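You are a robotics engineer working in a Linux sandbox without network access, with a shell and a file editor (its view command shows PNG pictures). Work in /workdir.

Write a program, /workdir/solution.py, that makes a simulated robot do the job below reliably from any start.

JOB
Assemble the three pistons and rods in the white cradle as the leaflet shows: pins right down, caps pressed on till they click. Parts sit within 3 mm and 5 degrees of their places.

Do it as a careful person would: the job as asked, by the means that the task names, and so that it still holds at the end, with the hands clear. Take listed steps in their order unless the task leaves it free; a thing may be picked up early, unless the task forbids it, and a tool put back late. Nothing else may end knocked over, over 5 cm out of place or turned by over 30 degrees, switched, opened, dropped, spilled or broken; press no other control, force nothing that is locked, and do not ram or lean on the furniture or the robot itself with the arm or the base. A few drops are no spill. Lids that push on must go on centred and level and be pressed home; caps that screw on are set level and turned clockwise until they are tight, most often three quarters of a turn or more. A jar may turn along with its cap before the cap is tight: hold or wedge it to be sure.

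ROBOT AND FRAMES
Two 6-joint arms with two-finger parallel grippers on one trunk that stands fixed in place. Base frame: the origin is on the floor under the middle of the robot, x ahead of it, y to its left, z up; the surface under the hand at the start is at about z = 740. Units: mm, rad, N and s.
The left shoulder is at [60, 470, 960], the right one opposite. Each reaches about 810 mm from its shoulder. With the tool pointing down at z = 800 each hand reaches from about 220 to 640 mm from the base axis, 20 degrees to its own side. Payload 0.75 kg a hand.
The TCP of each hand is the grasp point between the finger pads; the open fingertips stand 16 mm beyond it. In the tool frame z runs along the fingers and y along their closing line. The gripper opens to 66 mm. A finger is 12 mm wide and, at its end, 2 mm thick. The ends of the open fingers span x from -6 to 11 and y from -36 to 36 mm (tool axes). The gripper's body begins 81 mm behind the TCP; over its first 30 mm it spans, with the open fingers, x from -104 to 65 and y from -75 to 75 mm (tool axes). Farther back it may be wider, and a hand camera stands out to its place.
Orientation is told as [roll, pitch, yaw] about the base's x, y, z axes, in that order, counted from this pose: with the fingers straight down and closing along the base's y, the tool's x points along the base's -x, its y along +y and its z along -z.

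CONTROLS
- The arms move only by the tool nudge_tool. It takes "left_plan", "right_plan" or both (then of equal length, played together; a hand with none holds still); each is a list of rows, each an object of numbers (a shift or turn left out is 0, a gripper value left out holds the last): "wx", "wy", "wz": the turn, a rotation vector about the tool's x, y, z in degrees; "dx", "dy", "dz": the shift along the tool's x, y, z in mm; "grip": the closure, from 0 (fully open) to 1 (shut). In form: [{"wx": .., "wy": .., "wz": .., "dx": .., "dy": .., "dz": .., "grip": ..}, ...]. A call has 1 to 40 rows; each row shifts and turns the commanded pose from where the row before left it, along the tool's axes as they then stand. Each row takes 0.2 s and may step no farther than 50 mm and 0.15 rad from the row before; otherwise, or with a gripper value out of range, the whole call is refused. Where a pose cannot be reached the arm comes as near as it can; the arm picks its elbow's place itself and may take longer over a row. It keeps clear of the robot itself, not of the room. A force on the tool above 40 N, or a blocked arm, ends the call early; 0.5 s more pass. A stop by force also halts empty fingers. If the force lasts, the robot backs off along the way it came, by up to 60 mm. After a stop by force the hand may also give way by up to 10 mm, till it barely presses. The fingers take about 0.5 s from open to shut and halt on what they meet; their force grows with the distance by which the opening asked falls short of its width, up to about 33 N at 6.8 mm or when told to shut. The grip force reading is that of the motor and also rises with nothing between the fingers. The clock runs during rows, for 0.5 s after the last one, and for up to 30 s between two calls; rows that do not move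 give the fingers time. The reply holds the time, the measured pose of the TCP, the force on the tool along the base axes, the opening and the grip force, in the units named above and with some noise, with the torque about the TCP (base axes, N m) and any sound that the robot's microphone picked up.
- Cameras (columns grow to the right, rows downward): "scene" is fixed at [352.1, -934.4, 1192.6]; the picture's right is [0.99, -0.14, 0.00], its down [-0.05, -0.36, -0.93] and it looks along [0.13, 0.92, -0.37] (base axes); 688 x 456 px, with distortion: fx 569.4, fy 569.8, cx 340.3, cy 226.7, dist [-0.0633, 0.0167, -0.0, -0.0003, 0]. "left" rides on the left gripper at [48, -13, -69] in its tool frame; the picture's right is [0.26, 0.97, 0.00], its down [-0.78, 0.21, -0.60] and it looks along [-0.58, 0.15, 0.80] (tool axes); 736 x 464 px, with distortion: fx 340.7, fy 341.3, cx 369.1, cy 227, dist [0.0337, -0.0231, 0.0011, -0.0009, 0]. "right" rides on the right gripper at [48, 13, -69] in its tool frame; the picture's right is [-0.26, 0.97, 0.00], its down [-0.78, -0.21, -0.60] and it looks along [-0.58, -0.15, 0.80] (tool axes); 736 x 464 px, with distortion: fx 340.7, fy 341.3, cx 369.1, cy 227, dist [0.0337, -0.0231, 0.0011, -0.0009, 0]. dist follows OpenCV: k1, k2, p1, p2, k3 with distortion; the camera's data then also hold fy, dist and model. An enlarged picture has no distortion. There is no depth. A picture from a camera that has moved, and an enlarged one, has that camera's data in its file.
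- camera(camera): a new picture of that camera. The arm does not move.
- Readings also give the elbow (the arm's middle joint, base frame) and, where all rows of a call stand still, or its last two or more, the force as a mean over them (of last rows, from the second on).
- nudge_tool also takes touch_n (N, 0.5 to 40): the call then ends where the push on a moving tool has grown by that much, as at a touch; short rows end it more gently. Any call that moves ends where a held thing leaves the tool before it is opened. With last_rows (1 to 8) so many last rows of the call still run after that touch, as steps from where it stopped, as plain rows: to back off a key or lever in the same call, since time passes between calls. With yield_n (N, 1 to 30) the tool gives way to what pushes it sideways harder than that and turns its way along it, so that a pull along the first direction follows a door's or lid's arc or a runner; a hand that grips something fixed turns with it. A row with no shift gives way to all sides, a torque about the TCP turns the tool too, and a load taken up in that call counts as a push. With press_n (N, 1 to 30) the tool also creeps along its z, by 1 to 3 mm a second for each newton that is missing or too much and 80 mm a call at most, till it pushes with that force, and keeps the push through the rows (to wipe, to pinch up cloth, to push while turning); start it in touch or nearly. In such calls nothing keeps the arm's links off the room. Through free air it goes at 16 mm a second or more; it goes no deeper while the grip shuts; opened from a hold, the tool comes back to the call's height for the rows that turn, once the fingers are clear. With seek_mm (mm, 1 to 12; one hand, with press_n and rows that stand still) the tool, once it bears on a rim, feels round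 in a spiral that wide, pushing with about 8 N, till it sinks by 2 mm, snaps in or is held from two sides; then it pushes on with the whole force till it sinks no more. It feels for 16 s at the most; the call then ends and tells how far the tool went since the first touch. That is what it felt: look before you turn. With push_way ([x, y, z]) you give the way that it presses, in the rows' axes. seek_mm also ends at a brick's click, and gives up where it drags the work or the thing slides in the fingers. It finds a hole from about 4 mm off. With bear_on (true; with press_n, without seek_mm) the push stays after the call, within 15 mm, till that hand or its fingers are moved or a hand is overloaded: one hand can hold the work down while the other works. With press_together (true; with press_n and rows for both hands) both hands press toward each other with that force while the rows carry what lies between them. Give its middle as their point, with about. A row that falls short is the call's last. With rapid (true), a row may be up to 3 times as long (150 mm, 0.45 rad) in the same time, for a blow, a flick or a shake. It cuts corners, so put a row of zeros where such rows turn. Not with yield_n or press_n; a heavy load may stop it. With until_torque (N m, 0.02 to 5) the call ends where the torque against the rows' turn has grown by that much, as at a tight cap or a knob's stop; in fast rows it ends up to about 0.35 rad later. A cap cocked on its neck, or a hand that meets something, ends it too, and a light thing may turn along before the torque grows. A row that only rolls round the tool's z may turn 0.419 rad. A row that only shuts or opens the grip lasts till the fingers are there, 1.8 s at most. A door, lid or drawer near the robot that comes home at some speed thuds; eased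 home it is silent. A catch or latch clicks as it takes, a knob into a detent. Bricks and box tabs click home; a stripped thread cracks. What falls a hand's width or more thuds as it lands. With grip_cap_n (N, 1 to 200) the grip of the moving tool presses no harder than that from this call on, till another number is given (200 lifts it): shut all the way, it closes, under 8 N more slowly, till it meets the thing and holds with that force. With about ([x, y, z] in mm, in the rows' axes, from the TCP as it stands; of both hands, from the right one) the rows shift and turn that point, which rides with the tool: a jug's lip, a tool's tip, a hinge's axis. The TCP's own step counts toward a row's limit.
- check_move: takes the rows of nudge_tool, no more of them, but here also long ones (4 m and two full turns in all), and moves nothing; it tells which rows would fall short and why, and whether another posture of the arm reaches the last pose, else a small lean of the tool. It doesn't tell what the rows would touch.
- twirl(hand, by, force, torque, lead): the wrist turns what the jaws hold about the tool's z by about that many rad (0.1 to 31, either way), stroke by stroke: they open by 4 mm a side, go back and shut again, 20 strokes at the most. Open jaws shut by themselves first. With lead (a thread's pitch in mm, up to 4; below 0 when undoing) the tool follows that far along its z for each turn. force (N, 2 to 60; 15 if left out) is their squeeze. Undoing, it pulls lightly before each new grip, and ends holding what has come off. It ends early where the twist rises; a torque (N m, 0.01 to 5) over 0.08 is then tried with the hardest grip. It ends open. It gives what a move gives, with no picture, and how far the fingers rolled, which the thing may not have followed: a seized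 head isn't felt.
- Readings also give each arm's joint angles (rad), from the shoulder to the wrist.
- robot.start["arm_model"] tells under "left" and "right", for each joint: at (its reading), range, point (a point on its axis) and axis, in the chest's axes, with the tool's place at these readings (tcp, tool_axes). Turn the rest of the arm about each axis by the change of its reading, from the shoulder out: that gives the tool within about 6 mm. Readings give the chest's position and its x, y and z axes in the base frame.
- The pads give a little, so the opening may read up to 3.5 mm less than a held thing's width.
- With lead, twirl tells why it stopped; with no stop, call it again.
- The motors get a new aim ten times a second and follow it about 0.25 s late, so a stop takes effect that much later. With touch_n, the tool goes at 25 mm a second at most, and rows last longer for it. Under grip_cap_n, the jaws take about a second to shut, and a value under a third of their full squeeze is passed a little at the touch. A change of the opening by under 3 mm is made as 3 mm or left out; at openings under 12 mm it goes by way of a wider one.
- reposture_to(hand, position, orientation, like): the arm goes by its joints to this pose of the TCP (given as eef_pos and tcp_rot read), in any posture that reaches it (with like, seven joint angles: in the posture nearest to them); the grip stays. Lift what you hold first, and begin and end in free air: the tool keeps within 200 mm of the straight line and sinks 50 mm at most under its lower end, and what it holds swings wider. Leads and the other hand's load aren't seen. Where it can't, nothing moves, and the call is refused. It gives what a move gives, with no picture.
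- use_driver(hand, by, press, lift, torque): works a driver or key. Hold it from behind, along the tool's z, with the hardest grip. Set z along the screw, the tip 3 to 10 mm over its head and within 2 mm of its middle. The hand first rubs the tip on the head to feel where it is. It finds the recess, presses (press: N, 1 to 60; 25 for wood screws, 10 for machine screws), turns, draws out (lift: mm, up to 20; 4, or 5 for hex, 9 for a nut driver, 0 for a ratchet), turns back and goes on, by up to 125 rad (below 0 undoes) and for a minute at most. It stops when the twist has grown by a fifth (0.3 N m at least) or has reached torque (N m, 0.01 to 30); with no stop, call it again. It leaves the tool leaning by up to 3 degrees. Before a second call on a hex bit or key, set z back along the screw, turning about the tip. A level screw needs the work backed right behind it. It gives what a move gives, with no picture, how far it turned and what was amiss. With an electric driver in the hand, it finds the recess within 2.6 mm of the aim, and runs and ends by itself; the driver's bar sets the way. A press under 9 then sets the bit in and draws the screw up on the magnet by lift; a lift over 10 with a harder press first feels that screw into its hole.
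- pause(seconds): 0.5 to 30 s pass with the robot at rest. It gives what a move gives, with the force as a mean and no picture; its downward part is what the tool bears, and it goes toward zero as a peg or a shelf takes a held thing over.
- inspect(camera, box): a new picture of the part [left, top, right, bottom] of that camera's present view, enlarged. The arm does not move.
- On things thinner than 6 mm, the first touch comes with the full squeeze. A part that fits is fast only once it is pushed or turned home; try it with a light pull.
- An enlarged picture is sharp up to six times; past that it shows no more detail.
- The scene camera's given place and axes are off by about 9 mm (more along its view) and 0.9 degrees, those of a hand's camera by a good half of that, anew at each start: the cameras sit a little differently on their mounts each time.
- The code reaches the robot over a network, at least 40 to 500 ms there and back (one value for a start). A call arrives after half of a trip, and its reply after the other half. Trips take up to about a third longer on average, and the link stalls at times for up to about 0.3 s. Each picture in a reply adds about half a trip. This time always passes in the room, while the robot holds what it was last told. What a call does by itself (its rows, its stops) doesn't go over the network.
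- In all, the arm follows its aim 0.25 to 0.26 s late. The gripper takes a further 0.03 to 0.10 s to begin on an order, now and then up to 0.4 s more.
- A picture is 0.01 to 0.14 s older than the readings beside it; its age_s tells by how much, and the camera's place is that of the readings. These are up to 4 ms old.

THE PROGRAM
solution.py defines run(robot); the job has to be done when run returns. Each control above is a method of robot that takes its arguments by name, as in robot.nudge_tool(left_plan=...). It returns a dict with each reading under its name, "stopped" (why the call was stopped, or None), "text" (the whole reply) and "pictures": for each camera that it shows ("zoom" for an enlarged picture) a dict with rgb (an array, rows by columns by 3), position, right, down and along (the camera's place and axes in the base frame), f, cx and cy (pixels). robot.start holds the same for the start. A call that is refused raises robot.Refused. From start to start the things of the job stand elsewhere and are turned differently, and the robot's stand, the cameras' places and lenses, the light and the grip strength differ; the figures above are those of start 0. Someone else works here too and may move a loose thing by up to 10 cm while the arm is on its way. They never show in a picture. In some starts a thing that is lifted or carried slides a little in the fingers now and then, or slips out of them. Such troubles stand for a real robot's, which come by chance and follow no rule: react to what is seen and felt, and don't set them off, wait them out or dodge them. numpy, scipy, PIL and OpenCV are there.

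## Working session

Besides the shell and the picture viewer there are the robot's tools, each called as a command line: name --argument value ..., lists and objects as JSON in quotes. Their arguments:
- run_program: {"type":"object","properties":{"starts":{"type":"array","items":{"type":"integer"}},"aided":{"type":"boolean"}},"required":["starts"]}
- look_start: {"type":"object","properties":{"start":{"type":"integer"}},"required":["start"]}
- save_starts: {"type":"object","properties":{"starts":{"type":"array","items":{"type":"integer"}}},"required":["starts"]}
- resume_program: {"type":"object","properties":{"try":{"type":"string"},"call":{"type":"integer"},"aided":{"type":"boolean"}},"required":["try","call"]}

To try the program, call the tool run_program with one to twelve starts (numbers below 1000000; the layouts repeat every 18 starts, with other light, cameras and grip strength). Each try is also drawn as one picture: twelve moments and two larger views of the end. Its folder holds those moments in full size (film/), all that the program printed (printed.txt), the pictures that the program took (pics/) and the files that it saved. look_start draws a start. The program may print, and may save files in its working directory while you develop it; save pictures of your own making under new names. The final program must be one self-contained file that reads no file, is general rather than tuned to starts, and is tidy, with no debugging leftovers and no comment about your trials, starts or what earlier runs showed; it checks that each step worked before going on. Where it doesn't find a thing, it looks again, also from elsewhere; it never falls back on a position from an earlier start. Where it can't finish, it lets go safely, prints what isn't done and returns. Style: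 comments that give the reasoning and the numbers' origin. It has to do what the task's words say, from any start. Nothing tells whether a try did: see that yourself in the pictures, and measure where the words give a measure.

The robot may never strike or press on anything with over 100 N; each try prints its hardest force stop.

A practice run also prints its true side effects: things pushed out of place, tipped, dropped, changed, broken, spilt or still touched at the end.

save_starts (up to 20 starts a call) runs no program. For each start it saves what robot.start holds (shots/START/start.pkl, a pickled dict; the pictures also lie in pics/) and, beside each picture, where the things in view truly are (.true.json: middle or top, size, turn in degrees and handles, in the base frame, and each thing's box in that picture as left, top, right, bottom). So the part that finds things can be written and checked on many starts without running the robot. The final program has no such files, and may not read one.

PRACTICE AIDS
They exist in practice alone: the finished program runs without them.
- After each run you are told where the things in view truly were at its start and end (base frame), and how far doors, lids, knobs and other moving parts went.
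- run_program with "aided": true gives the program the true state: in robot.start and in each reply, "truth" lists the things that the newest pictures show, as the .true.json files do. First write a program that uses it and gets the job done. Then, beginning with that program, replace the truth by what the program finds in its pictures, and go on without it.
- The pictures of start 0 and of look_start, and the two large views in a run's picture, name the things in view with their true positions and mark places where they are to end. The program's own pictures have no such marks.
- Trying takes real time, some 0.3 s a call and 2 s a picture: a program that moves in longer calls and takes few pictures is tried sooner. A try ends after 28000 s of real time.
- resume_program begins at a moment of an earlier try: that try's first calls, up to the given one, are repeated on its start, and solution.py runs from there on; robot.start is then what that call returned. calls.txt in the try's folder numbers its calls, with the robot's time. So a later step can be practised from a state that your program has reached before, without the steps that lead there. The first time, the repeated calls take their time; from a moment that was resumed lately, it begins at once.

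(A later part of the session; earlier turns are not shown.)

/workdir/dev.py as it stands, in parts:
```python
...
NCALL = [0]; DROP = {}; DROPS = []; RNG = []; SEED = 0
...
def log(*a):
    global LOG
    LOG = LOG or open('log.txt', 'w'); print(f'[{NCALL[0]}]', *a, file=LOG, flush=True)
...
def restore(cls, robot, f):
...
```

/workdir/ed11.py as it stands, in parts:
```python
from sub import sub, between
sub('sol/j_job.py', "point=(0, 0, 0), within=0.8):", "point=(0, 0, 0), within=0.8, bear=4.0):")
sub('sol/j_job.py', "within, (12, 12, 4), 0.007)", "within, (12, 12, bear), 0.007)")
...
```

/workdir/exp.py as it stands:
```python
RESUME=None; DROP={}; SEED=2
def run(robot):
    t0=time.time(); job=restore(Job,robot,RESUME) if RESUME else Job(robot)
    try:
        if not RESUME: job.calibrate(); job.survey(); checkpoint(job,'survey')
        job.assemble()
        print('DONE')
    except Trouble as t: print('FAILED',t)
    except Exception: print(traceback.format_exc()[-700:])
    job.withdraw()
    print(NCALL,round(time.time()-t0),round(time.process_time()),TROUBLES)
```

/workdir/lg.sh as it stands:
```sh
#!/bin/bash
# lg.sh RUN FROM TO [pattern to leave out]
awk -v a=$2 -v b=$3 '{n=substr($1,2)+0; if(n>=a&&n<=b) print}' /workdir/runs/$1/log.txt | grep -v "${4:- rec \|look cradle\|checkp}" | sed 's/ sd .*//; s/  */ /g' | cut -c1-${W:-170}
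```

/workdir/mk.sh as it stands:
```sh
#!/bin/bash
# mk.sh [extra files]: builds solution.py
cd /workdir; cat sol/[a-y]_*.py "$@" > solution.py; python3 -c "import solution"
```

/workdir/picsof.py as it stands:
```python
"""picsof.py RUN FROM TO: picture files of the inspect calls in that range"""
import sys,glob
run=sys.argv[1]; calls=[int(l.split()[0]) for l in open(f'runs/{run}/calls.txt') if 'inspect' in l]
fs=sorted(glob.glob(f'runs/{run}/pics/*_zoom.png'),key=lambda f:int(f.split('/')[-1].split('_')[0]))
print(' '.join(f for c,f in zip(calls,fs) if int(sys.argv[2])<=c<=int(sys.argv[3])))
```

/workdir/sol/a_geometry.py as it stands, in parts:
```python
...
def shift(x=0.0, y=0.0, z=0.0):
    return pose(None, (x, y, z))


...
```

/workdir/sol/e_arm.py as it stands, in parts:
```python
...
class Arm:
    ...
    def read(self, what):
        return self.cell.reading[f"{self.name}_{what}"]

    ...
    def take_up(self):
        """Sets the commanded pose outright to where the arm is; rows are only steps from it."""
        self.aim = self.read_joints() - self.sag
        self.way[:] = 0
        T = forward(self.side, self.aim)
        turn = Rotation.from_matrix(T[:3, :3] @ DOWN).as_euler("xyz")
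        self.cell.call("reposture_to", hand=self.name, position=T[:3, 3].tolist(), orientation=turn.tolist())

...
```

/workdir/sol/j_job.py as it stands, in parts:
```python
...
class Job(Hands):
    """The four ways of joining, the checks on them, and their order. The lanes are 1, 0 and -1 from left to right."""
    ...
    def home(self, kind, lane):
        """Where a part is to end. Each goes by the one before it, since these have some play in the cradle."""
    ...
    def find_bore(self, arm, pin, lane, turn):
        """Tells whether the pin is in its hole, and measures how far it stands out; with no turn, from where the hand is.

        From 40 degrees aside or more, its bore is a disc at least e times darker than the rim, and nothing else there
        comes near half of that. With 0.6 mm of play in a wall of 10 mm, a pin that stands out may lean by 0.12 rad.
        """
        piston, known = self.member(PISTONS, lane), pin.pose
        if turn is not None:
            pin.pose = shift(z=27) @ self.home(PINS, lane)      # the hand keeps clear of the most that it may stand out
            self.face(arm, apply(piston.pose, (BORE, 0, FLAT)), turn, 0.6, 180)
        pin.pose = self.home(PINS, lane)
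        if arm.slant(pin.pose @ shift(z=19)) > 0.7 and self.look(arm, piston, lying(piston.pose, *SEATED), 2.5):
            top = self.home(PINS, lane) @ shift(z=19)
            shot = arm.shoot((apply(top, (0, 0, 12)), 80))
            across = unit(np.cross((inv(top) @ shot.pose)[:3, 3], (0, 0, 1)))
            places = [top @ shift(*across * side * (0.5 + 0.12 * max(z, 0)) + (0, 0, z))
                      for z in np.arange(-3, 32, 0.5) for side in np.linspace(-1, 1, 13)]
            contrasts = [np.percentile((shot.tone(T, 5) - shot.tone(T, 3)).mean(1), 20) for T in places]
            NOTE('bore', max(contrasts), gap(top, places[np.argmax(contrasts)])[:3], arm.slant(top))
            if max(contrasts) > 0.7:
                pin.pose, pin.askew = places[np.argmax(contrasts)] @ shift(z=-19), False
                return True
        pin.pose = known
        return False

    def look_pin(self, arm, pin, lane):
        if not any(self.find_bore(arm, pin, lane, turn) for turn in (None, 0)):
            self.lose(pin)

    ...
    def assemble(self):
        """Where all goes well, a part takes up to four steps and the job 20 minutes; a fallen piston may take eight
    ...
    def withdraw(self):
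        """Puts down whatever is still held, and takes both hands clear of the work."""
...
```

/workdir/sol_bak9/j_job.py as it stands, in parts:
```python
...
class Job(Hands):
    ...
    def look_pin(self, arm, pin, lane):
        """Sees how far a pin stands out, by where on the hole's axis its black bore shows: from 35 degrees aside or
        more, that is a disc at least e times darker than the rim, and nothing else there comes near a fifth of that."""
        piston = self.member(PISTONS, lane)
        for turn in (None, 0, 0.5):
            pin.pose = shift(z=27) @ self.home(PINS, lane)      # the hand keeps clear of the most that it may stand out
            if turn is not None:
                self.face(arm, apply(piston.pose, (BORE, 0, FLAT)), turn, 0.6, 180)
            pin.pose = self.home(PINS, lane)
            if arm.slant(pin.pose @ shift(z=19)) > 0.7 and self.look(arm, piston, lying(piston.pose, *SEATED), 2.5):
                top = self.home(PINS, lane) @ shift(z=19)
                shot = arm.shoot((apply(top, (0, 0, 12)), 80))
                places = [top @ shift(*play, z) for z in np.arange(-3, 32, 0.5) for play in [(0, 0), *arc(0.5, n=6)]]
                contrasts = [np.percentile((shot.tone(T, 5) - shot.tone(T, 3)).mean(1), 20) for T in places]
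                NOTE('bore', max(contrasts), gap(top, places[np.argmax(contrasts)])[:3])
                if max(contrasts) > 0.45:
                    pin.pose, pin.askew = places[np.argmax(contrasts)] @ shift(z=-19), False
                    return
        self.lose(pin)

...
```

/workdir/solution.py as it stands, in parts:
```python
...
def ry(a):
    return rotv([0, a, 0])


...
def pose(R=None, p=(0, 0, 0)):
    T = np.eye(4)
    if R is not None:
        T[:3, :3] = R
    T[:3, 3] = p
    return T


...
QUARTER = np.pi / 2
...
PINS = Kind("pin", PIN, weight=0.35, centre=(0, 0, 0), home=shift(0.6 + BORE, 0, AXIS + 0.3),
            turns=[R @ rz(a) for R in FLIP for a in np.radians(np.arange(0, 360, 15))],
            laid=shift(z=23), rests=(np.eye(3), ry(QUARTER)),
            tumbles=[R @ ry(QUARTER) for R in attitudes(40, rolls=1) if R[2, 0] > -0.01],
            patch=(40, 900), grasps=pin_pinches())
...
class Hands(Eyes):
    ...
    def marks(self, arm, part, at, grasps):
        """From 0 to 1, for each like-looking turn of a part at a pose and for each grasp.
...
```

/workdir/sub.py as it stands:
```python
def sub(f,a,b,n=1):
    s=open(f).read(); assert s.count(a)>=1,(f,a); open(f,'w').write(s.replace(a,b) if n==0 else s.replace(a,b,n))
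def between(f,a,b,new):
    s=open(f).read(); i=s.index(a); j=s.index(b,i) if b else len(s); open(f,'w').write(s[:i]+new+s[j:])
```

View /tmp/m.png

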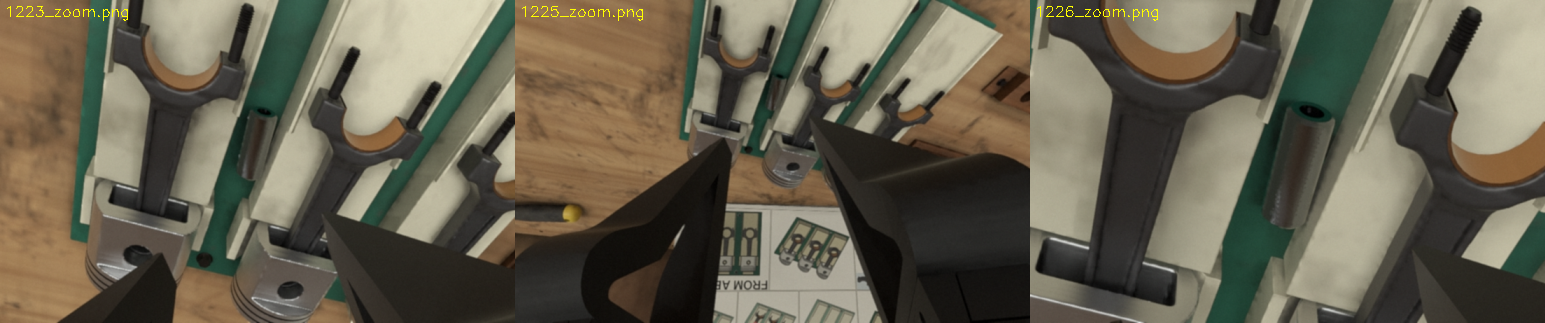

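```bash
cd /workdir && python3 - <<'E'
from sub import *
f='sol/j_job.py'
sub(f,"comes near half of that.","comes near a fifth of that.")
sub(f,"max(contrasts) > 0.7","max(contrasts) > 0.5")
E
cat t51.py | head -12; ls runs/060_start152/*.pkl | grep ck_; sed -n 140,241p sol/e_arm.py; sed -n '/def pointer/,/def slide_rod/p' sol/j_job.py
```

```text
import solution as S, glob, numpy as np
class R: start={}
job=S.restore(S.Job,R,glob.glob('runs/055_start158/ck_*piston0.pkl')[0])
p=[p for p in job.parts if p.kind is S.PISTONS and p.lane is None][0]
T=job.cradle.pose
for dz in (3,0,-2,-4):
    job.cradle.pose=S.pose(S.rz(S.heading(T)),(*T[:2,3],740+dz)); print(dz,len(job.stops(p)),len(job.stops(p,True)),end=' | ')
print()
runs/060_start152/ck_0081_survey.pkl
runs/060_start152/ck_0209_piston0.pkl
runs/060_start152/ck_0291_piston1.pkl
runs/060_start152/ck_0358_piston-1.pkl
runs/060_start152/ck_0436_rod1.pkl
runs/060_start152/ck_0509_rod-1.pkl
runs/060_start152/ck_0580_rod0.pkl
runs/060_start152/ck_0660_pin1.pkl
runs/060_start152/ck_0897_rod0.pkl
        moved_far = np.abs(path[-1] - path[max(0, len(path) - 4)]) > 0.02
        self.sag += 0.5 * moved_far * np.clip(self.joints - path[-1], -0.01, 0.01) * (SAG > 0.005)

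    def line(self, A, B):
        """True joint vectors along the straight line from one tool pose to another."""
        x, n = gap(A, B), int(distance(A, B) / 10) + 1
        return [backward(self.side, A @ twist(x * i / n)) for i in range(1, n + 1)]

    def glide(self, goal, speed=12):
        self.follow(self.line(self.tool, goal), speed)

    @property
    def axes(self):
        """Outward along the arm, to the left of that, and up."""
        return rz(-self.side * self.joints[0])

    def step(self, by, turn=0.0, point=TIP):
        """Shifts the command along those axes, and turns it about the upright through a point of the tool.

        Where the waist has to turn back, most of its play is added.
        """
        T = forward(self.side, self.aim)
        pivot = shift(*apply(T, point))
        T = shift(*self.axes @ by) @ pivot @ pose(rz(turn)) @ inv(pivot) @ T
        waist = backward(self.side, T)[0] - self.aim[0]
        way = np.sign(waist) if abs(waist) > 0.0005 else self.way[0]
        play = 0.75 * (way - self.way[0]) * self.friction[0] * np.linalg.norm(self.tool[:3, 3] - shoulder(self.side))
        self.way[0], before = way, apply(self.tool, point)
        self.send([backward(self.side, shift(*self.axes @ (0, -self.side * play, 0)) @ T)])
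        self.ahead = self.ahead + by - (apply(self.tool, point) - before) @ self.axes

    def creep(self, goal, point=TIP, within=0.8, give=8.0, swing=0.03):
        """Takes a point of the tool straight to where a pose has it, in checked steps of 3 mm; gives what is left.

        The commanded turn takes effect in steps of about 8 mrad, which shake the fingers by a millimetre or two, so
        the heading is mended only where it is off by more than swing. Where the command has run ahead by give mm,
        the tool touches something, and goes no farther that way; give may have a number for each of the axes.
        """
        def left():
            return (apply(goal, point) - apply(self.tool, point)) @ axes

        axes = self.axes
        whole = left()
        for _ in range(int(np.linalg.norm(whole) / 3) + 8):
            before = left()
            beyond = max(0, before @ unit(whole) - 3)
            miss = before - beyond * unit(whole)
            # Shoulder and elbow have 20 and 6 mm of play at the fingers: turning them back does more harm than good.
            way = np.sign([whole[0] + 3, -self.side * self.way[0], whole[2] - 3])
            due = (miss * way > within * np.array([0.5, 0.5, 1.2])) | (np.abs(miss) > (2.5, 1.2 * within, 4))
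            due[:2] &= np.linalg.norm(miss[:2]) > within
            # A lead counts by the push that it makes, and the waist is the softest joint by far. A stretched arm,
            # though, pushes with up to 5 N a millimetre; that shows in the force, as friction alone reads under 20 N.
            bearing = np.linalg.norm(self.read("ft_force")) > 21
            due &= self.ahead * (1.2, 0.6, 1) * np.sign(miss) < np.minimum(give, 2.0 if bearing else np.inf)
            turn = logr((goal @ inv(self.tool))[:3, :3])[2]
            turn *= 0.7 * (abs(turn) > (swing if beyond else 2 * swing))
            if not (due.any() or turn and not beyond):
                break
            step = due * miss * (1.0 if beyond else 0.7)
            self.step(step, turn, point)
            NOTE('  creep', step, round(1000 * turn), left() @ axes.T, round(1000 * logr((goal @ inv(self.tool))[:3, :3])[2]), self.ahead, ((self.aim - self.read_joints()) * 1000).round(), 'F', self.read('ft_force'))
        return axes @ left()

    def descend(self, goal, point=TIP, within=0.8, give=8.0, plumb=0):
        """Comes down on a pose steeply from the near side, so that no joint has to turn back on the last stretch.

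        The tool arrives up to 6 mm aside. Where there is less room, it lines up first and goes the last plumb mm
        straight down.
        """
        axes, above = rz(-self.side * backward(self.side, goal)[0]), shift(z=plumb) @ goal
        side = np.sign((self.tool[:3, 3] - goal[:3, 3]) @ axes[:, 1] + 1e-9)
        far, near = (shift(*axes @ (-r, t * side, z)) @ above for r, t, z in ((8, 6, 18), (3, 2.5, 9)))
        self.follow(self.line(self.tool, far) + self.line(far, near), 12)
        if plumb:
            self.creep(shift(*-axes[:, 0]) @ above, point, 1.5, give)
        return self.creep(goal, point, within, give)

    def press(self, way, point, most, done):
        """Pushes along a way, harder by 2 N at each step, till the function done says so or the force is reached.

        The waist is several times softer at the fingers than the other joints, so merely aiming beyond the work
        would push askew: each joint's aim leads by what its own share of the force takes.
        """
        start = self.tool
        for force in np.arange(2, most + 1, 2):
            if done() or np.linalg.norm(self.read("ft_force")) > 37:    # at 40 N the robot stops by itself
                break
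            gone = (apply(self.tool, point) - apply(start, point)) @ way
            q = backward(self.side, shift(*way * gone) @ start)
            lead = self.bend(q, force * way, point)
            if abs(lead[0]) > 0.1:
                # At 0.13 rad of lag the robot takes the arm for blocked, so a harder push runs more along the arm.
                aside = self.bend(q, np.cross((0, 0, 1), way), point)
                lead -= aside * (lead[0] - 0.1 * np.sign(lead[0])) / aside[0]
            self.send([self.neutral(q) + lead])
            NOTE('press', force, 'gone', apply(self.tool, point) - apply(start, point), 'F', self.read('ft_force'), 'dq', ((self.aim - self.read_joints()) * 1000).round(), self.cell.heard)
        self.way[:] = 0
        self.relax()

    # ---------------------------------------------------------------------------------------------------------- looking

    def pointer(self, part, first, last):
        """The arm and the tool's axes for taking the shut fingers' corner from one place to another, as nearly in
        line with the lanes as the arm reaches with ease."""
        best, bodies = (-np.inf, None, None), self.things(but=part)
        for arm, turn, tilt in itertools.product(self.arms, np.arange(0, 0.8, 0.1), np.arange(0.5, 0.95, 0.05)):
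            R = lean(heading(self.cradle.pose) - turn * arm.side, tilt)
            A, B = (pose(R, place - R @ CORNER) for place in (first, last))
            ease, skin = min(arm.ease(A), arm.ease(B), 0.7), arm.hand(0)[1].skin
            marks = ease - 0.5 * turn - 0.3 * abs(tilt - 0.8) + first[1] * arm.side / 2000
            if ease > 0.22 and marks > best[0] and self.clearance(B, skin[skin[:, 2] < -20], bodies) > 4:
                best = marks, arm, R
        if best[1] is None:
            raise Trouble("no hand can push there")
        NOTE('pointer', best[0], best[1].name, pp(pose(best[2] @ DOWN)))
        return best[1:]

    # ---------------------------------------------------------------------------------------------------- rods and caps

    def lay(self, arm, lane, back):
        """Lowers the load between a lane's lips, which are 3.4 mm high, some way back from its place."""
        at = self.bring(arm, lambda: self.lane(lane) @ arm.load.kind.home @ shift(-back), 26)()
        self.lower(arm, at, 0, 4)

    def skimming(self, arm, at):
        """The tool pose that holds the load at a pose on a lane, barely clear of it."""
        return shift(z=0.4) @ min(at @ arm.load.kind.turns, key=lambda T: distance(T, arm.load.pose)) @ inv(arm.hold)

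    def slide(self, arm, at, point=(0, 0, 0), within=0.8, bear=4.0):
        """Slides the load along its lane, whose lips leave 1.2 mm on either side: 11 mrad over a rod's length."""
        arm.creep(self.skimming(arm, at), apply(arm.hold, point), within, (12, 12, bear), 0.007)

    def look_flat(self, arm, part, beside):
        """Measures a rod or cap that has been left on a lane. A low view tells little of how far along it is."""
        held, T = part.pose, inv(self.cradle.pose) @ part.pose
        part.pose = self.cradle.pose @ pose(rz(heading(T)) @ FLIP[int(T[2, 2] < 0)], (*T[:2, 3], LANE + HALF))
        if arm.slant(part.pose) > 0.8:
            self.face(arm, part.middle, 0, 0.1, 190)
        if not self.look(arm, part, lying(part.pose, 1.5, 0.25, 0.003, 0.02), 2.5, [beside], [held]):
            self.lose(part)

    def lay_rod(self, arm, lane):
        """42 mm back, the eye is 8 mm clear of the piston's skirt."""
        self.lay(arm, lane, 42)
        self.slide_rod(arm, lane)

    def slide_rod(self, arm, lane):
```

```bash
cd /workdir && ./mk.sh dev.py exp.py && cat > t55.py <<'E'
from solution import *
import glob
class R: start={}
for run in ('060_start152','060_start175','060_start147'):
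    job=restore(Job,R,sorted(glob.glob(f'runs/{run}/ck_*rod0.pkl'))[0])
    p=[p for p in job.parts if p.kind is PINS][0]
    for y in (-50,-45,-40,40,45,50):
        out=[]
        for x in range(-130,41,15):
            T=job.cradle.pose@pose(ry(QUARTER),(x,y,14.5))
            out.append('%d:%.2f'%(x,max(job.marks(a,p,T,PINS.grasps).max() for a in job.arms)))
        print(run,y,' '.join(out))
E
python3 t55.py
```

```text
060_start152 -50 -130:-0.00 -115:-0.00 -100:-0.00 -85:-0.00 -70:-0.00 -55:-0.00 -40:-0.00 -25:-0.00 -10:-0.00 5:-0.00 20:-0.00 35:-0.00
060_start152 -45 -130:0.33 -115:0.32 -100:-0.00 -85:-0.00 -70:-0.00 -55:-0.00 -40:-0.00 -25:-0.00 -10:-0.00 5:-0.00 20:-0.00 35:-0.00
060_start152 -40 -130:0.07 -115:0.33 -100:0.33 -85:0.33 -70:-0.00 -55:-0.00 -40:-0.00 -25:-0.00 -10:-0.00 5:-0.00 20:-0.00 35:-0.00
060_start152 40 -130:0.22 -115:-0.00 -100:-0.00 -85:-0.00 -70:-0.00 -55:-0.00 -40:-0.00 -25:-0.00 -10:-0.00 5:-0.00 20:-0.00 35:-0.00
060_start152 45 -130:-0.00 -115:-0.00 -100:-0.00 -85:-0.00 -70:-0.00 -55:-0.00 -40:-0.00 -25:-0.00 -10:-0.00 5:-0.00 20:-0.00 35:-0.00
060_start152 50 -130:-0.00 -115:-0.00 -100:-0.00 -85:-0.00 -70:-0.00 -55:-0.00 -40:-0.00 -25:-0.00 -10:-0.00 5:-0.00 20:-0.00 35:-0.00
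060_start175 -50 -130:-0.00 -115:-0.00 -100:-0.00 -85:-0.00 -70:-0.00 -55:-0.00 -40:-0.00 -25:-0.00 -10:-0.00 5:-0.00 20:-0.00 35:-0.00
060_start175 -45 -130:0.33 -115:0.31 -100:-0.00 -85:-0.00 -70:-0.00 -55:-0.00 -40:-0.00 -25:-0.00 -10:-0.00 5:-0.00 20:-0.00 35:-0.00
060_start175 -40 -130:0.07 -115:0.34 -100:0.33 -85:0.33 -70:-0.00 -55:-0.00 -40:-0.00 -25:-0.00 -10:-0.00 5:-0.00 20:-0.00 35:-0.00
060_start175 40 -130:0.31 -115:0.22 -100:-0.00 -85:-0.00 -70:-0.00 -55:-0.00 -40:-0.00 -25:-0.00 -10:-0.00 5:-0.00 20:-0.00 35:-0.00
060_start175 45 -130:-0.00 -115:-0.00 -100:-0.00 -85:-0.00 -70:-0.00 -55:-0.00 -40:-0.00 -25:-0.00 -10:-0.00 5:-0.00 20:-0.00 35:-0.00
060_start175 50 -130:-0.00 -115:-0.00 -100:-0.00 -85:-0.00 -70:-0.00 -55:-0.00 -40:-0.00 -25:-0.00 -10:-0.00 5:-0.00 20:-0.00 35:-0.00
060_start147 -50 -130:-0.00 -115:-0.00 -100:-0.00 -85:-0.00 -70:-0.00 -55:-0.00 -40:-0.00 -25:-0.00 -10:-0.00 5:-0.00 20:-0.00 35:-0.00
060_start147 -45 -130:0.33 -115:0.33 -100:0.18 -85:-0.00 -70:-0.00 -55:-0.00 -40:-0.00 -25:-0.00 -10:-0.00 5:-0.00 20:-0.00 35:-0.00
060_start147 -40 -130:0.07 -115:0.34 -100:0.33 -85:0.33 -70:0.20 -55:-0.00 -40:-0.00 -25:-0.00 -10:-0.00 5:-0.00 20:-0.00 35:-0.00
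060_start147 40 -130:0.31 -115:0.25 -100:-0.00 -85:-0.00 -70:-0.00 -55:-0.00 -40:-0.00 -25:-0.00 -10:-0.00 5:-0.00 20:-0.00 35:-0.00
060_start147 45 -130:-0.00 -115:-0.00 -100:-0.00 -85:-0.00 -70:-0.00 -55:-0.00 -40:-0.00 -25:-0.00 -10:-0.00 5:-0.00 20:-0.00 35:-0.00
060_start147 50 -130:-0.00 -115:-0.00 -100:-0.00 -85:-0.00 -70:-0.00 -55:-0.00 -40:-0.00 -25:-0.00 -10:-0.00 5:-0.00 20:-0.00 35:-0.00
```

```bash
cd /workdir && python3 - <<'E'
import glob,re
n=0
for f in sorted(glob.glob('runs/0[3-6]*/log.txt')):
    L=open(f).read().split('\n'); n+=any('checkpoint pin0' in l for l in L) and any('checkpoint rod0' in l for l in L)
    for i,l in enumerate(L):
        if 'TROUBLE' in l and 'left the tool' in l:
            pl=[x for x in L[:i] if '] plan ' in x]
            if pl and ' pin ' in pl[-1]:
                fo=next((x for x in L[i:] if 'found pin' in x),'')
                print(f[5:18],l[:6],pl[-1][:30],fo[:70])
print(n)
E
```

```text
035_start11/l [421]  [407] plan pin 1 1.01 left x   
039_start42/l [570]  [560] plan pin 1 1.08 left x   
039_start44/l [531]  [516] plan pin -1 1.07 right x 
040_start42/l [502]  [486] plan pin -1 0.98 right x [507] found pin [416.3 -19.2 761.1] [-0.  -0.1  0.1] False False
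042_start17/l [511]  [501] plan pin 1 0.97 left x   [515] found pin [493.1 185.9 755.9] [ 2.8 24.2 27.8] True False
042_start17/l [1005] [992] plan pin 0 0.97 right x  [1012] found pin [359.4  -1.6 748.6] [-11.1  44.8 160. ] True False
042_start17/l [2009] [1999] plan pin 0 0.97 right x [2026] found pin [389.6 -80.5 744.5] [-173.8   89.9 -144.2] False Fals
048_start142/ [579]  [564] plan pin -1 0.66 left x  [583] found pin [477.8 261.9 762.7] [ 0.  0. -0.] False False
054_start152/ [741]  [726] plan pin 0 0.52 left x - [748] found pin [537.4 280.2 748.7] [137.7  87.4 129.6] True False
054_start153/ [590]  [572] plan pin -1 0.99 right x [594] found pin [448.7  -8.  789. ] [ 0.2 -0.1  0. ] False False
055_start155/ [496]  [479] plan pin 1 0.78 left x - [503] found pin [489.6 191.  768.5] [  10.8   15.4 -154.3] True False
055_start155/ [518]  [503] plan pin 1 0.78 left x - [525] found pin [551.  201.2 746. ] [ 179.6   89.8 -169.3] False False
060_start147/ [660]  [644] plan pin 0 0.53 left x - [674] found pin [455.7 296.  762.8] [-0.   0.   0.2] False False
59
```

```bash
cd /workdir && ls runs/060_start175/ck_*pin*; cat > exp3.py <<'E'
def run(robot):
    import glob
    job=restore(Job,robot,glob.glob('/workdir/runs/060_start175/ck_*pin-1.pkl')[0])
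    for a in job.arms: a.take_up()
    pin=next(p for p in job.parts if p.kind is PINS and p.lane is None)
    try:
        pin.pose=shift(z=18)@job.home(PINS,0); job.look_pin(job.arms[1],pin,0)
        job.assemble()
        print('DONE')
    except Trouble as t: print('FAILED',t)
    except Exception: print(traceback.format_exc()[-700:])
    job.withdraw()
    print(NCALL,TROUBLES)
E
./mk.sh dev.py exp3.py
```

```text
runs/060_start175/ck_0707_pin1.pkl
runs/060_start175/ck_0830_pin-1.pkl
runs/060_start175/ck_0942_pin0.pkl
```

resume_program --try "059_start175" --call 669

```text
start 175: the program ran to its end; ended at 1407 s after 383 calls; force stops 0; side effects: none; picture: runs/061_start175/film.png
truly, at the start (base frame, mm): piston middle [612.0, 366.0, 779.0], turned -89.0 degrees; connecting rod middle [597.0, -229.0, 748.0], turned -85.0 degrees; gudgeon pin middle [479.0, 301.0, 763.0], turned -89.0 degrees; piston middle [614.0, 276.0, 779.0], turned -89.0 degrees; connecting rod middle [676.0, -323.0, 748.0], turned -86.0 degrees; gudgeon pin middle [480.0, 253.0, 763.0], turned -89.0 degrees; piston middle [616.0, 186.0, 779.0], turned -89.0 degrees; connecting rod middle [614.0, -449.0, 748.0], turned -99.0 degrees; gudgeon pin middle [482.0, 205.0, 763.0], turned -89.0 degrees; big-end cap middle [381.0, -124.0, 748.0], turned -127.0 degrees; big-end cap middle [488.0, -273.0, 748.0], turned -97.0 degrees; big-end cap middle [543.0, -319.0, 748.0], turned -93.0 degrees
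truly, at the end (base frame, mm): piston middle [644.0, -112.0, 779.0], turned -89.0 degrees; connecting rod middle [579.0, 65.0, 778.0], turned -88.0 degrees; gudgeon pin middle [638.0, -22.0, 780.0], turned -55.0 degrees; piston middle [640.0, 67.0, 779.0], turned -89.0 degrees; connecting rod middle [583.0, -115.0, 778.0], turned -88.0 degrees; gudgeon pin middle [641.0, -112.0, 780.0], turned -75.0 degrees; piston middle [642.0, -23.0, 779.0], turned -89.0 degrees; connecting rod middle [581.0, -24.0, 778.0], turned -89.0 degrees; gudgeon pin middle [636.0, 68.0, 780.0], turned -122.0 degrees; big-end cap middle [520.0, 63.0, 779.0], turned -88.0 degrees; big-end cap middle [524.0, -117.0, 779.0], turned -88.0 degrees; big-end cap middle [522.0, -25.0, 779.0], turned -89.0 degrees
DONE
[1213] []
```

```bash
cd /workdir && ./lg.sh 061_start175 830 925 "look\|creep" | cut -c1-130 | head -40; echo; ./lg.sh 060_start175 760 830 "look\|creep\|feel" | cut -c1-130 | head -30; echo; grep -h "\] pin \[" runs/0[56]*/log.txt | tr -d '[]' | awk '$5>0{printf "%.0f ",$5}'
```

```text
[835] bore 1.7739568 [-0.9 1.5 25. ] 0.8906557681477858
[835] sits pin 0 [-0.9 1.5 25. 0. 0. 0. ]
[845] press 2 gone [ 0.18 0.32 -1. ] F [7.7, 5.7, 1.9] dq [ 0. -25. 3. -1. 1. -1.] 
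[846] press 4 gone [ 0.27 0.24 -1.06] F [10.8, 8.6, 4.7] dq [ -1. -13. -5. 4. 14. 1.] 
[847] press 6 gone [-0.72 -0.25 -1.11] F [-5.6, -4.4, 4.9] dq [-1. -7. 2. 2. 5. -0.] 
[848] press 8 gone [-0.74 -0.01 -1.32] F [4.8, 2.7, 7.6] dq [-0. -1. 5. -2. 10. 3.] 
[849] press 10 gone [-0.96 -0.36 -1.33] F [-6.7, -5.1, 7.8] dq [-0. 5. 10. 0. 9. -1.] 
[850] press 12 gone [-0.96 -0.35 -1.44] F [1.0, 0.0, 10.7] dq [ 0. 10. 14. -3. 12. 3.] 
[851] press 14 gone [-0.98 -0.34 -1.54] F [3.9, 2.4, 13.3] dq [ 0. 16. 17. -4. 15. 3.] 
[852] press 16 gone [-0.96 -0.36 -1.63] F [-3.8, -3.2, 14.5] dq [-0. 22. 21. 0. 18. -1.] 
[853] press 18 gone [-0.98 -0.29 -1.64] F [-7.8, -4.9, 16.9] dq [-1. 26. 30. 0. 16. -1.] 
[854] press 20 gone [-1. -0.27 -1.65] F [-1.9, -0.7, 17.5] dq [ 0. 32. 33. -4. 20. 3.] 
[855] press 22 gone [-1.25 -0.34 -1.42] F [-4.8, -3.6, 19.2] dq [-1. 43. 26. 1. 31. -1.] 
[856] press 24 gone [-1.37 -0.37 -1.43] F [7.7, 5.6, 23.9] dq [-1. 47. 32. 1. 31. -1.] 
[857] press 26 gone [-1.33 -0.34 -1.51] F [-1.5, -1.8, 23.4] dq [-1. 55. 29. 2. 41. -1.] 
[858] press 28 gone [-1.47 -0.45 -1.43] F [-1.3, -1.1, 24.7] dq [-0. 61. 35. -2. 40. 3.] 
[864] bore 1.7342751 [-1.17 1.97 24.5 ] 0.9068861484191904
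[864] sits pin 0 [-1.17 1.97 24.5 0. 0. 0. ]
[864] plan rod 0 0.7 right x 42 z -2 lean 40 roll 0 [-82.4 0.7 36.4] [0. 0. 0.]
[876] at grasp [0.9 0.42 0.55] [ 0.87 -0.25 -0.12 0.45 0.7 -0.22]
[877] shut 19.1 [-0.64 0.12 0.1 0.23 0.46 -0.22]
[879] hold [36.1 0.4 13. ] [-179.7 39. 179.3]
[879] rod0 [-1.37 2.12 1.26 -0.21 -0.57 1.21]
[884] rod [ 0.24 0.69 1.28 -0.06 -0.48 0.15]
[892] bore 0.68511176 [-0. -0. 24.] 1.2632014042394517
[892] sits pin 0 [-0. -0. 24. 0. 0. 0.]
[901] press 2 gone [-1.29 -0.82 -1.25] F [0.1, 1.2, 0.2] dq [ -0. -24. -3. -0. -7. -0.] 
[902] press 4 gone [-1.3 -1.14 -1.36] F [-4.1, -2.3, 1.5] dq [ 0. -16. 1. -2. -8. 5.] 
[903] press 6 gone [ -3.83 -2.88 -11.17] F [-8.9, -6.0, 2.6] dq [ -0. -22. 4. -1. -13. 1.] 
[904] press 8 gone [ -3.58 -2.69 -21.58] F [1.1, 0.8, 3.1] dq [ -0. -21. 17. 0. -14. 1.] 
[905] press 10 gone [ -1.33 -0.99 -21.69] F [-10.8, -7.8, 10.8] dq [ 1. -1. 16. -5. -3. 6.] 
[906] press 12 gone [ -1.02 -0.8 -21.98] F [-9.3, -6.6, 12.1] dq [ 0. 2. 25. -2. -2. 1.] 
[907] press 14 gone [ -0.69 -0.49 -22.07] F [4.9, 4.0, 14.8] dq [-0. 7. 31. -0. 2. 1.] 
[908] press 16 gone [ -0.97 -0.55 -22.06] F [-3.7, -3.0, 16.2] dq [-0. 17. 25. 0. 12. 1.] 
[909] press 18 gone [ -0.92 -0.59 -22.17] F [-5.0, -2.8, 16.7] dq [ 1. 23. 28. -8. 16. 5.] 
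[910] press 20 gone [ -1.03 -0.69 -22.09] F [-8.6, -6.8, 19.0] dq [ 1. 26. 40. -4. 9. 5.] 
[911] press 22 gone [ -0.81 -0.47 -22.17] F [2.3, 1.7, 20.3] dq [ 0. 31. 43. -1. 15. 1.] 
[912] press 24 gone [ -0.71 -0.46 -22.28] F [-2.2, -1.6, 22.6] dq [ 1. 36. 48. -4. 18. 3.] 
[913] press 26 gone [ -0.59 -0.39 -22.36] F [10.0, 7.6, 26.0] dq [ 1. 45. 44. -6. 30. 6.] 
[914] press 28 gone [ -0.61 -0.42 -22.37] F [-1.8, 0.5, 27.5] dq [ 1. 49. 51. -5. 28. 3.] 

[760] hold [-8. 0.5 23.1] [-180. 58.8 179.7]
[767] hold [-8.1 0.5 23.1] [-179.9 58.9 179.7]
[767] pin [ 6.73 -0.16 -5.3 ] [ 635. -115.2 821.6] [ -0. 0.8 -13.7]
[779] pin [-1.47 0.53 12.63] [ 641.1 -110. 803.7] [ 0.3 0.1 -13.5]
[784] bore 0.5819068 [-0. -0. 26.] 1.1858686446670577
[788] bore 2.3290107 [-0. -0. 25.5] 0.8817246308335537
[788] sits pin -1 [-0. -0. 25.5 0. 0. 0. ]
[811] press 2 gone [-0.12 -0.13 0.1 ] F [4.3, 2.5, 2.5] dq [ -0. -27. 4. 1. -4. -1.] 
[812] press 4 gone [-0.04 -0.02 0.11] F [12.0, 7.2, 4.2] dq [ 0. -13. -14. -1. 16. 0.] 
[813] press 6 gone [-1.66 -0.65 0.2 ] F [-1.3, -0.7, 4.5] dq [-1. -8. -6. 1. 4. -2.] 
[814] press 8 gone [-1.65 -0.64 -0. ] F [3.5, 2.5, 7.1] dq [-0. -1. -6. -0. 10. -0.] 
[815] press 10 gone [-1.68 -0.63 -0.11] F [-7.4, -4.7, 8.6] dq [-0. 3. -1. -2. 9. -1.] 
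[816] press 12 gone [-1.68 -0.72 -0.21] F [-3.9, -1.8, 9.1] dq [ 0. 9. 2. -3. 12. 0.] 
[817] press 14 gone [-1.57 -0.81 -0.2 ] F [-5.2, -3.6, 11.9] dq [-1. 11. 13. 2. 7. -1.] 
[818] press 16 gone [-1.35 -0.73 -0.3 ] F [3.1, 2.2, 14.4] dq [-1. 14. 20. 3. 7. -1.] 
[819] press 18 gone [-1.51 -0.81 -0.51] F [-5.7, -3.4, 15.7] dq [ 0. 18. 26. -1. 6. 1.] 
[820] press 20 gone [-1.25 -0.64 -0.61] F [7.6, 4.1, 18.1] dq [ 0. 29. 18. -1. 19. 1.] 
[821] press 22 gone [-1.59 -0.78 -0.51] F [-4.2, -2.4, 19.1] dq [-0. 33. 25. -1. 15. 1.] 
[822] press 24 gone [-1.51 -0.81 -0.61] F [-10.1, -6.2, 21.0] dq [ 0. 35. 35. -1. 11. 1.] 
[823] press 26 gone [-1.55 -0.76 -0.61] F [-11.0, -5.9, 23.0] dq [-0. 36. 49. 0. 5. -0.] 
[824] press 28 gone [-0.72 -0.52 -0.72] F [3.9, 1.7, 27.9] dq [ 0. 39. 56. -1. 9. 1.] 
[830] bore 1.6436584 [ 0. -0. 0.5] 0.7372216680067301
[830] sits pin -1 [0. 0. 0.5 0. 0. 0. ]
[830] checkpoint pin-1
[830] plan pin 0 0.52 left x -4 z 10 lean-50 roll 0 [-150.5 -0. 47.1] [0. 0. 0.]

21 21 21 23 21 21 22 20 19 14 22 21 20 15 21 22 21 22 20 19 20 22 22 20 20 21 19 20 21 20 23 19 21 19 21 20 21 20 21 20 20 13 21 22 21 19 
```

```bash
cd /workdir && ./mk.sh dev.py exp.py
df -h /workdir | tail -1
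```

```text
/dev/vda        252G   23G   59G  28% /
```

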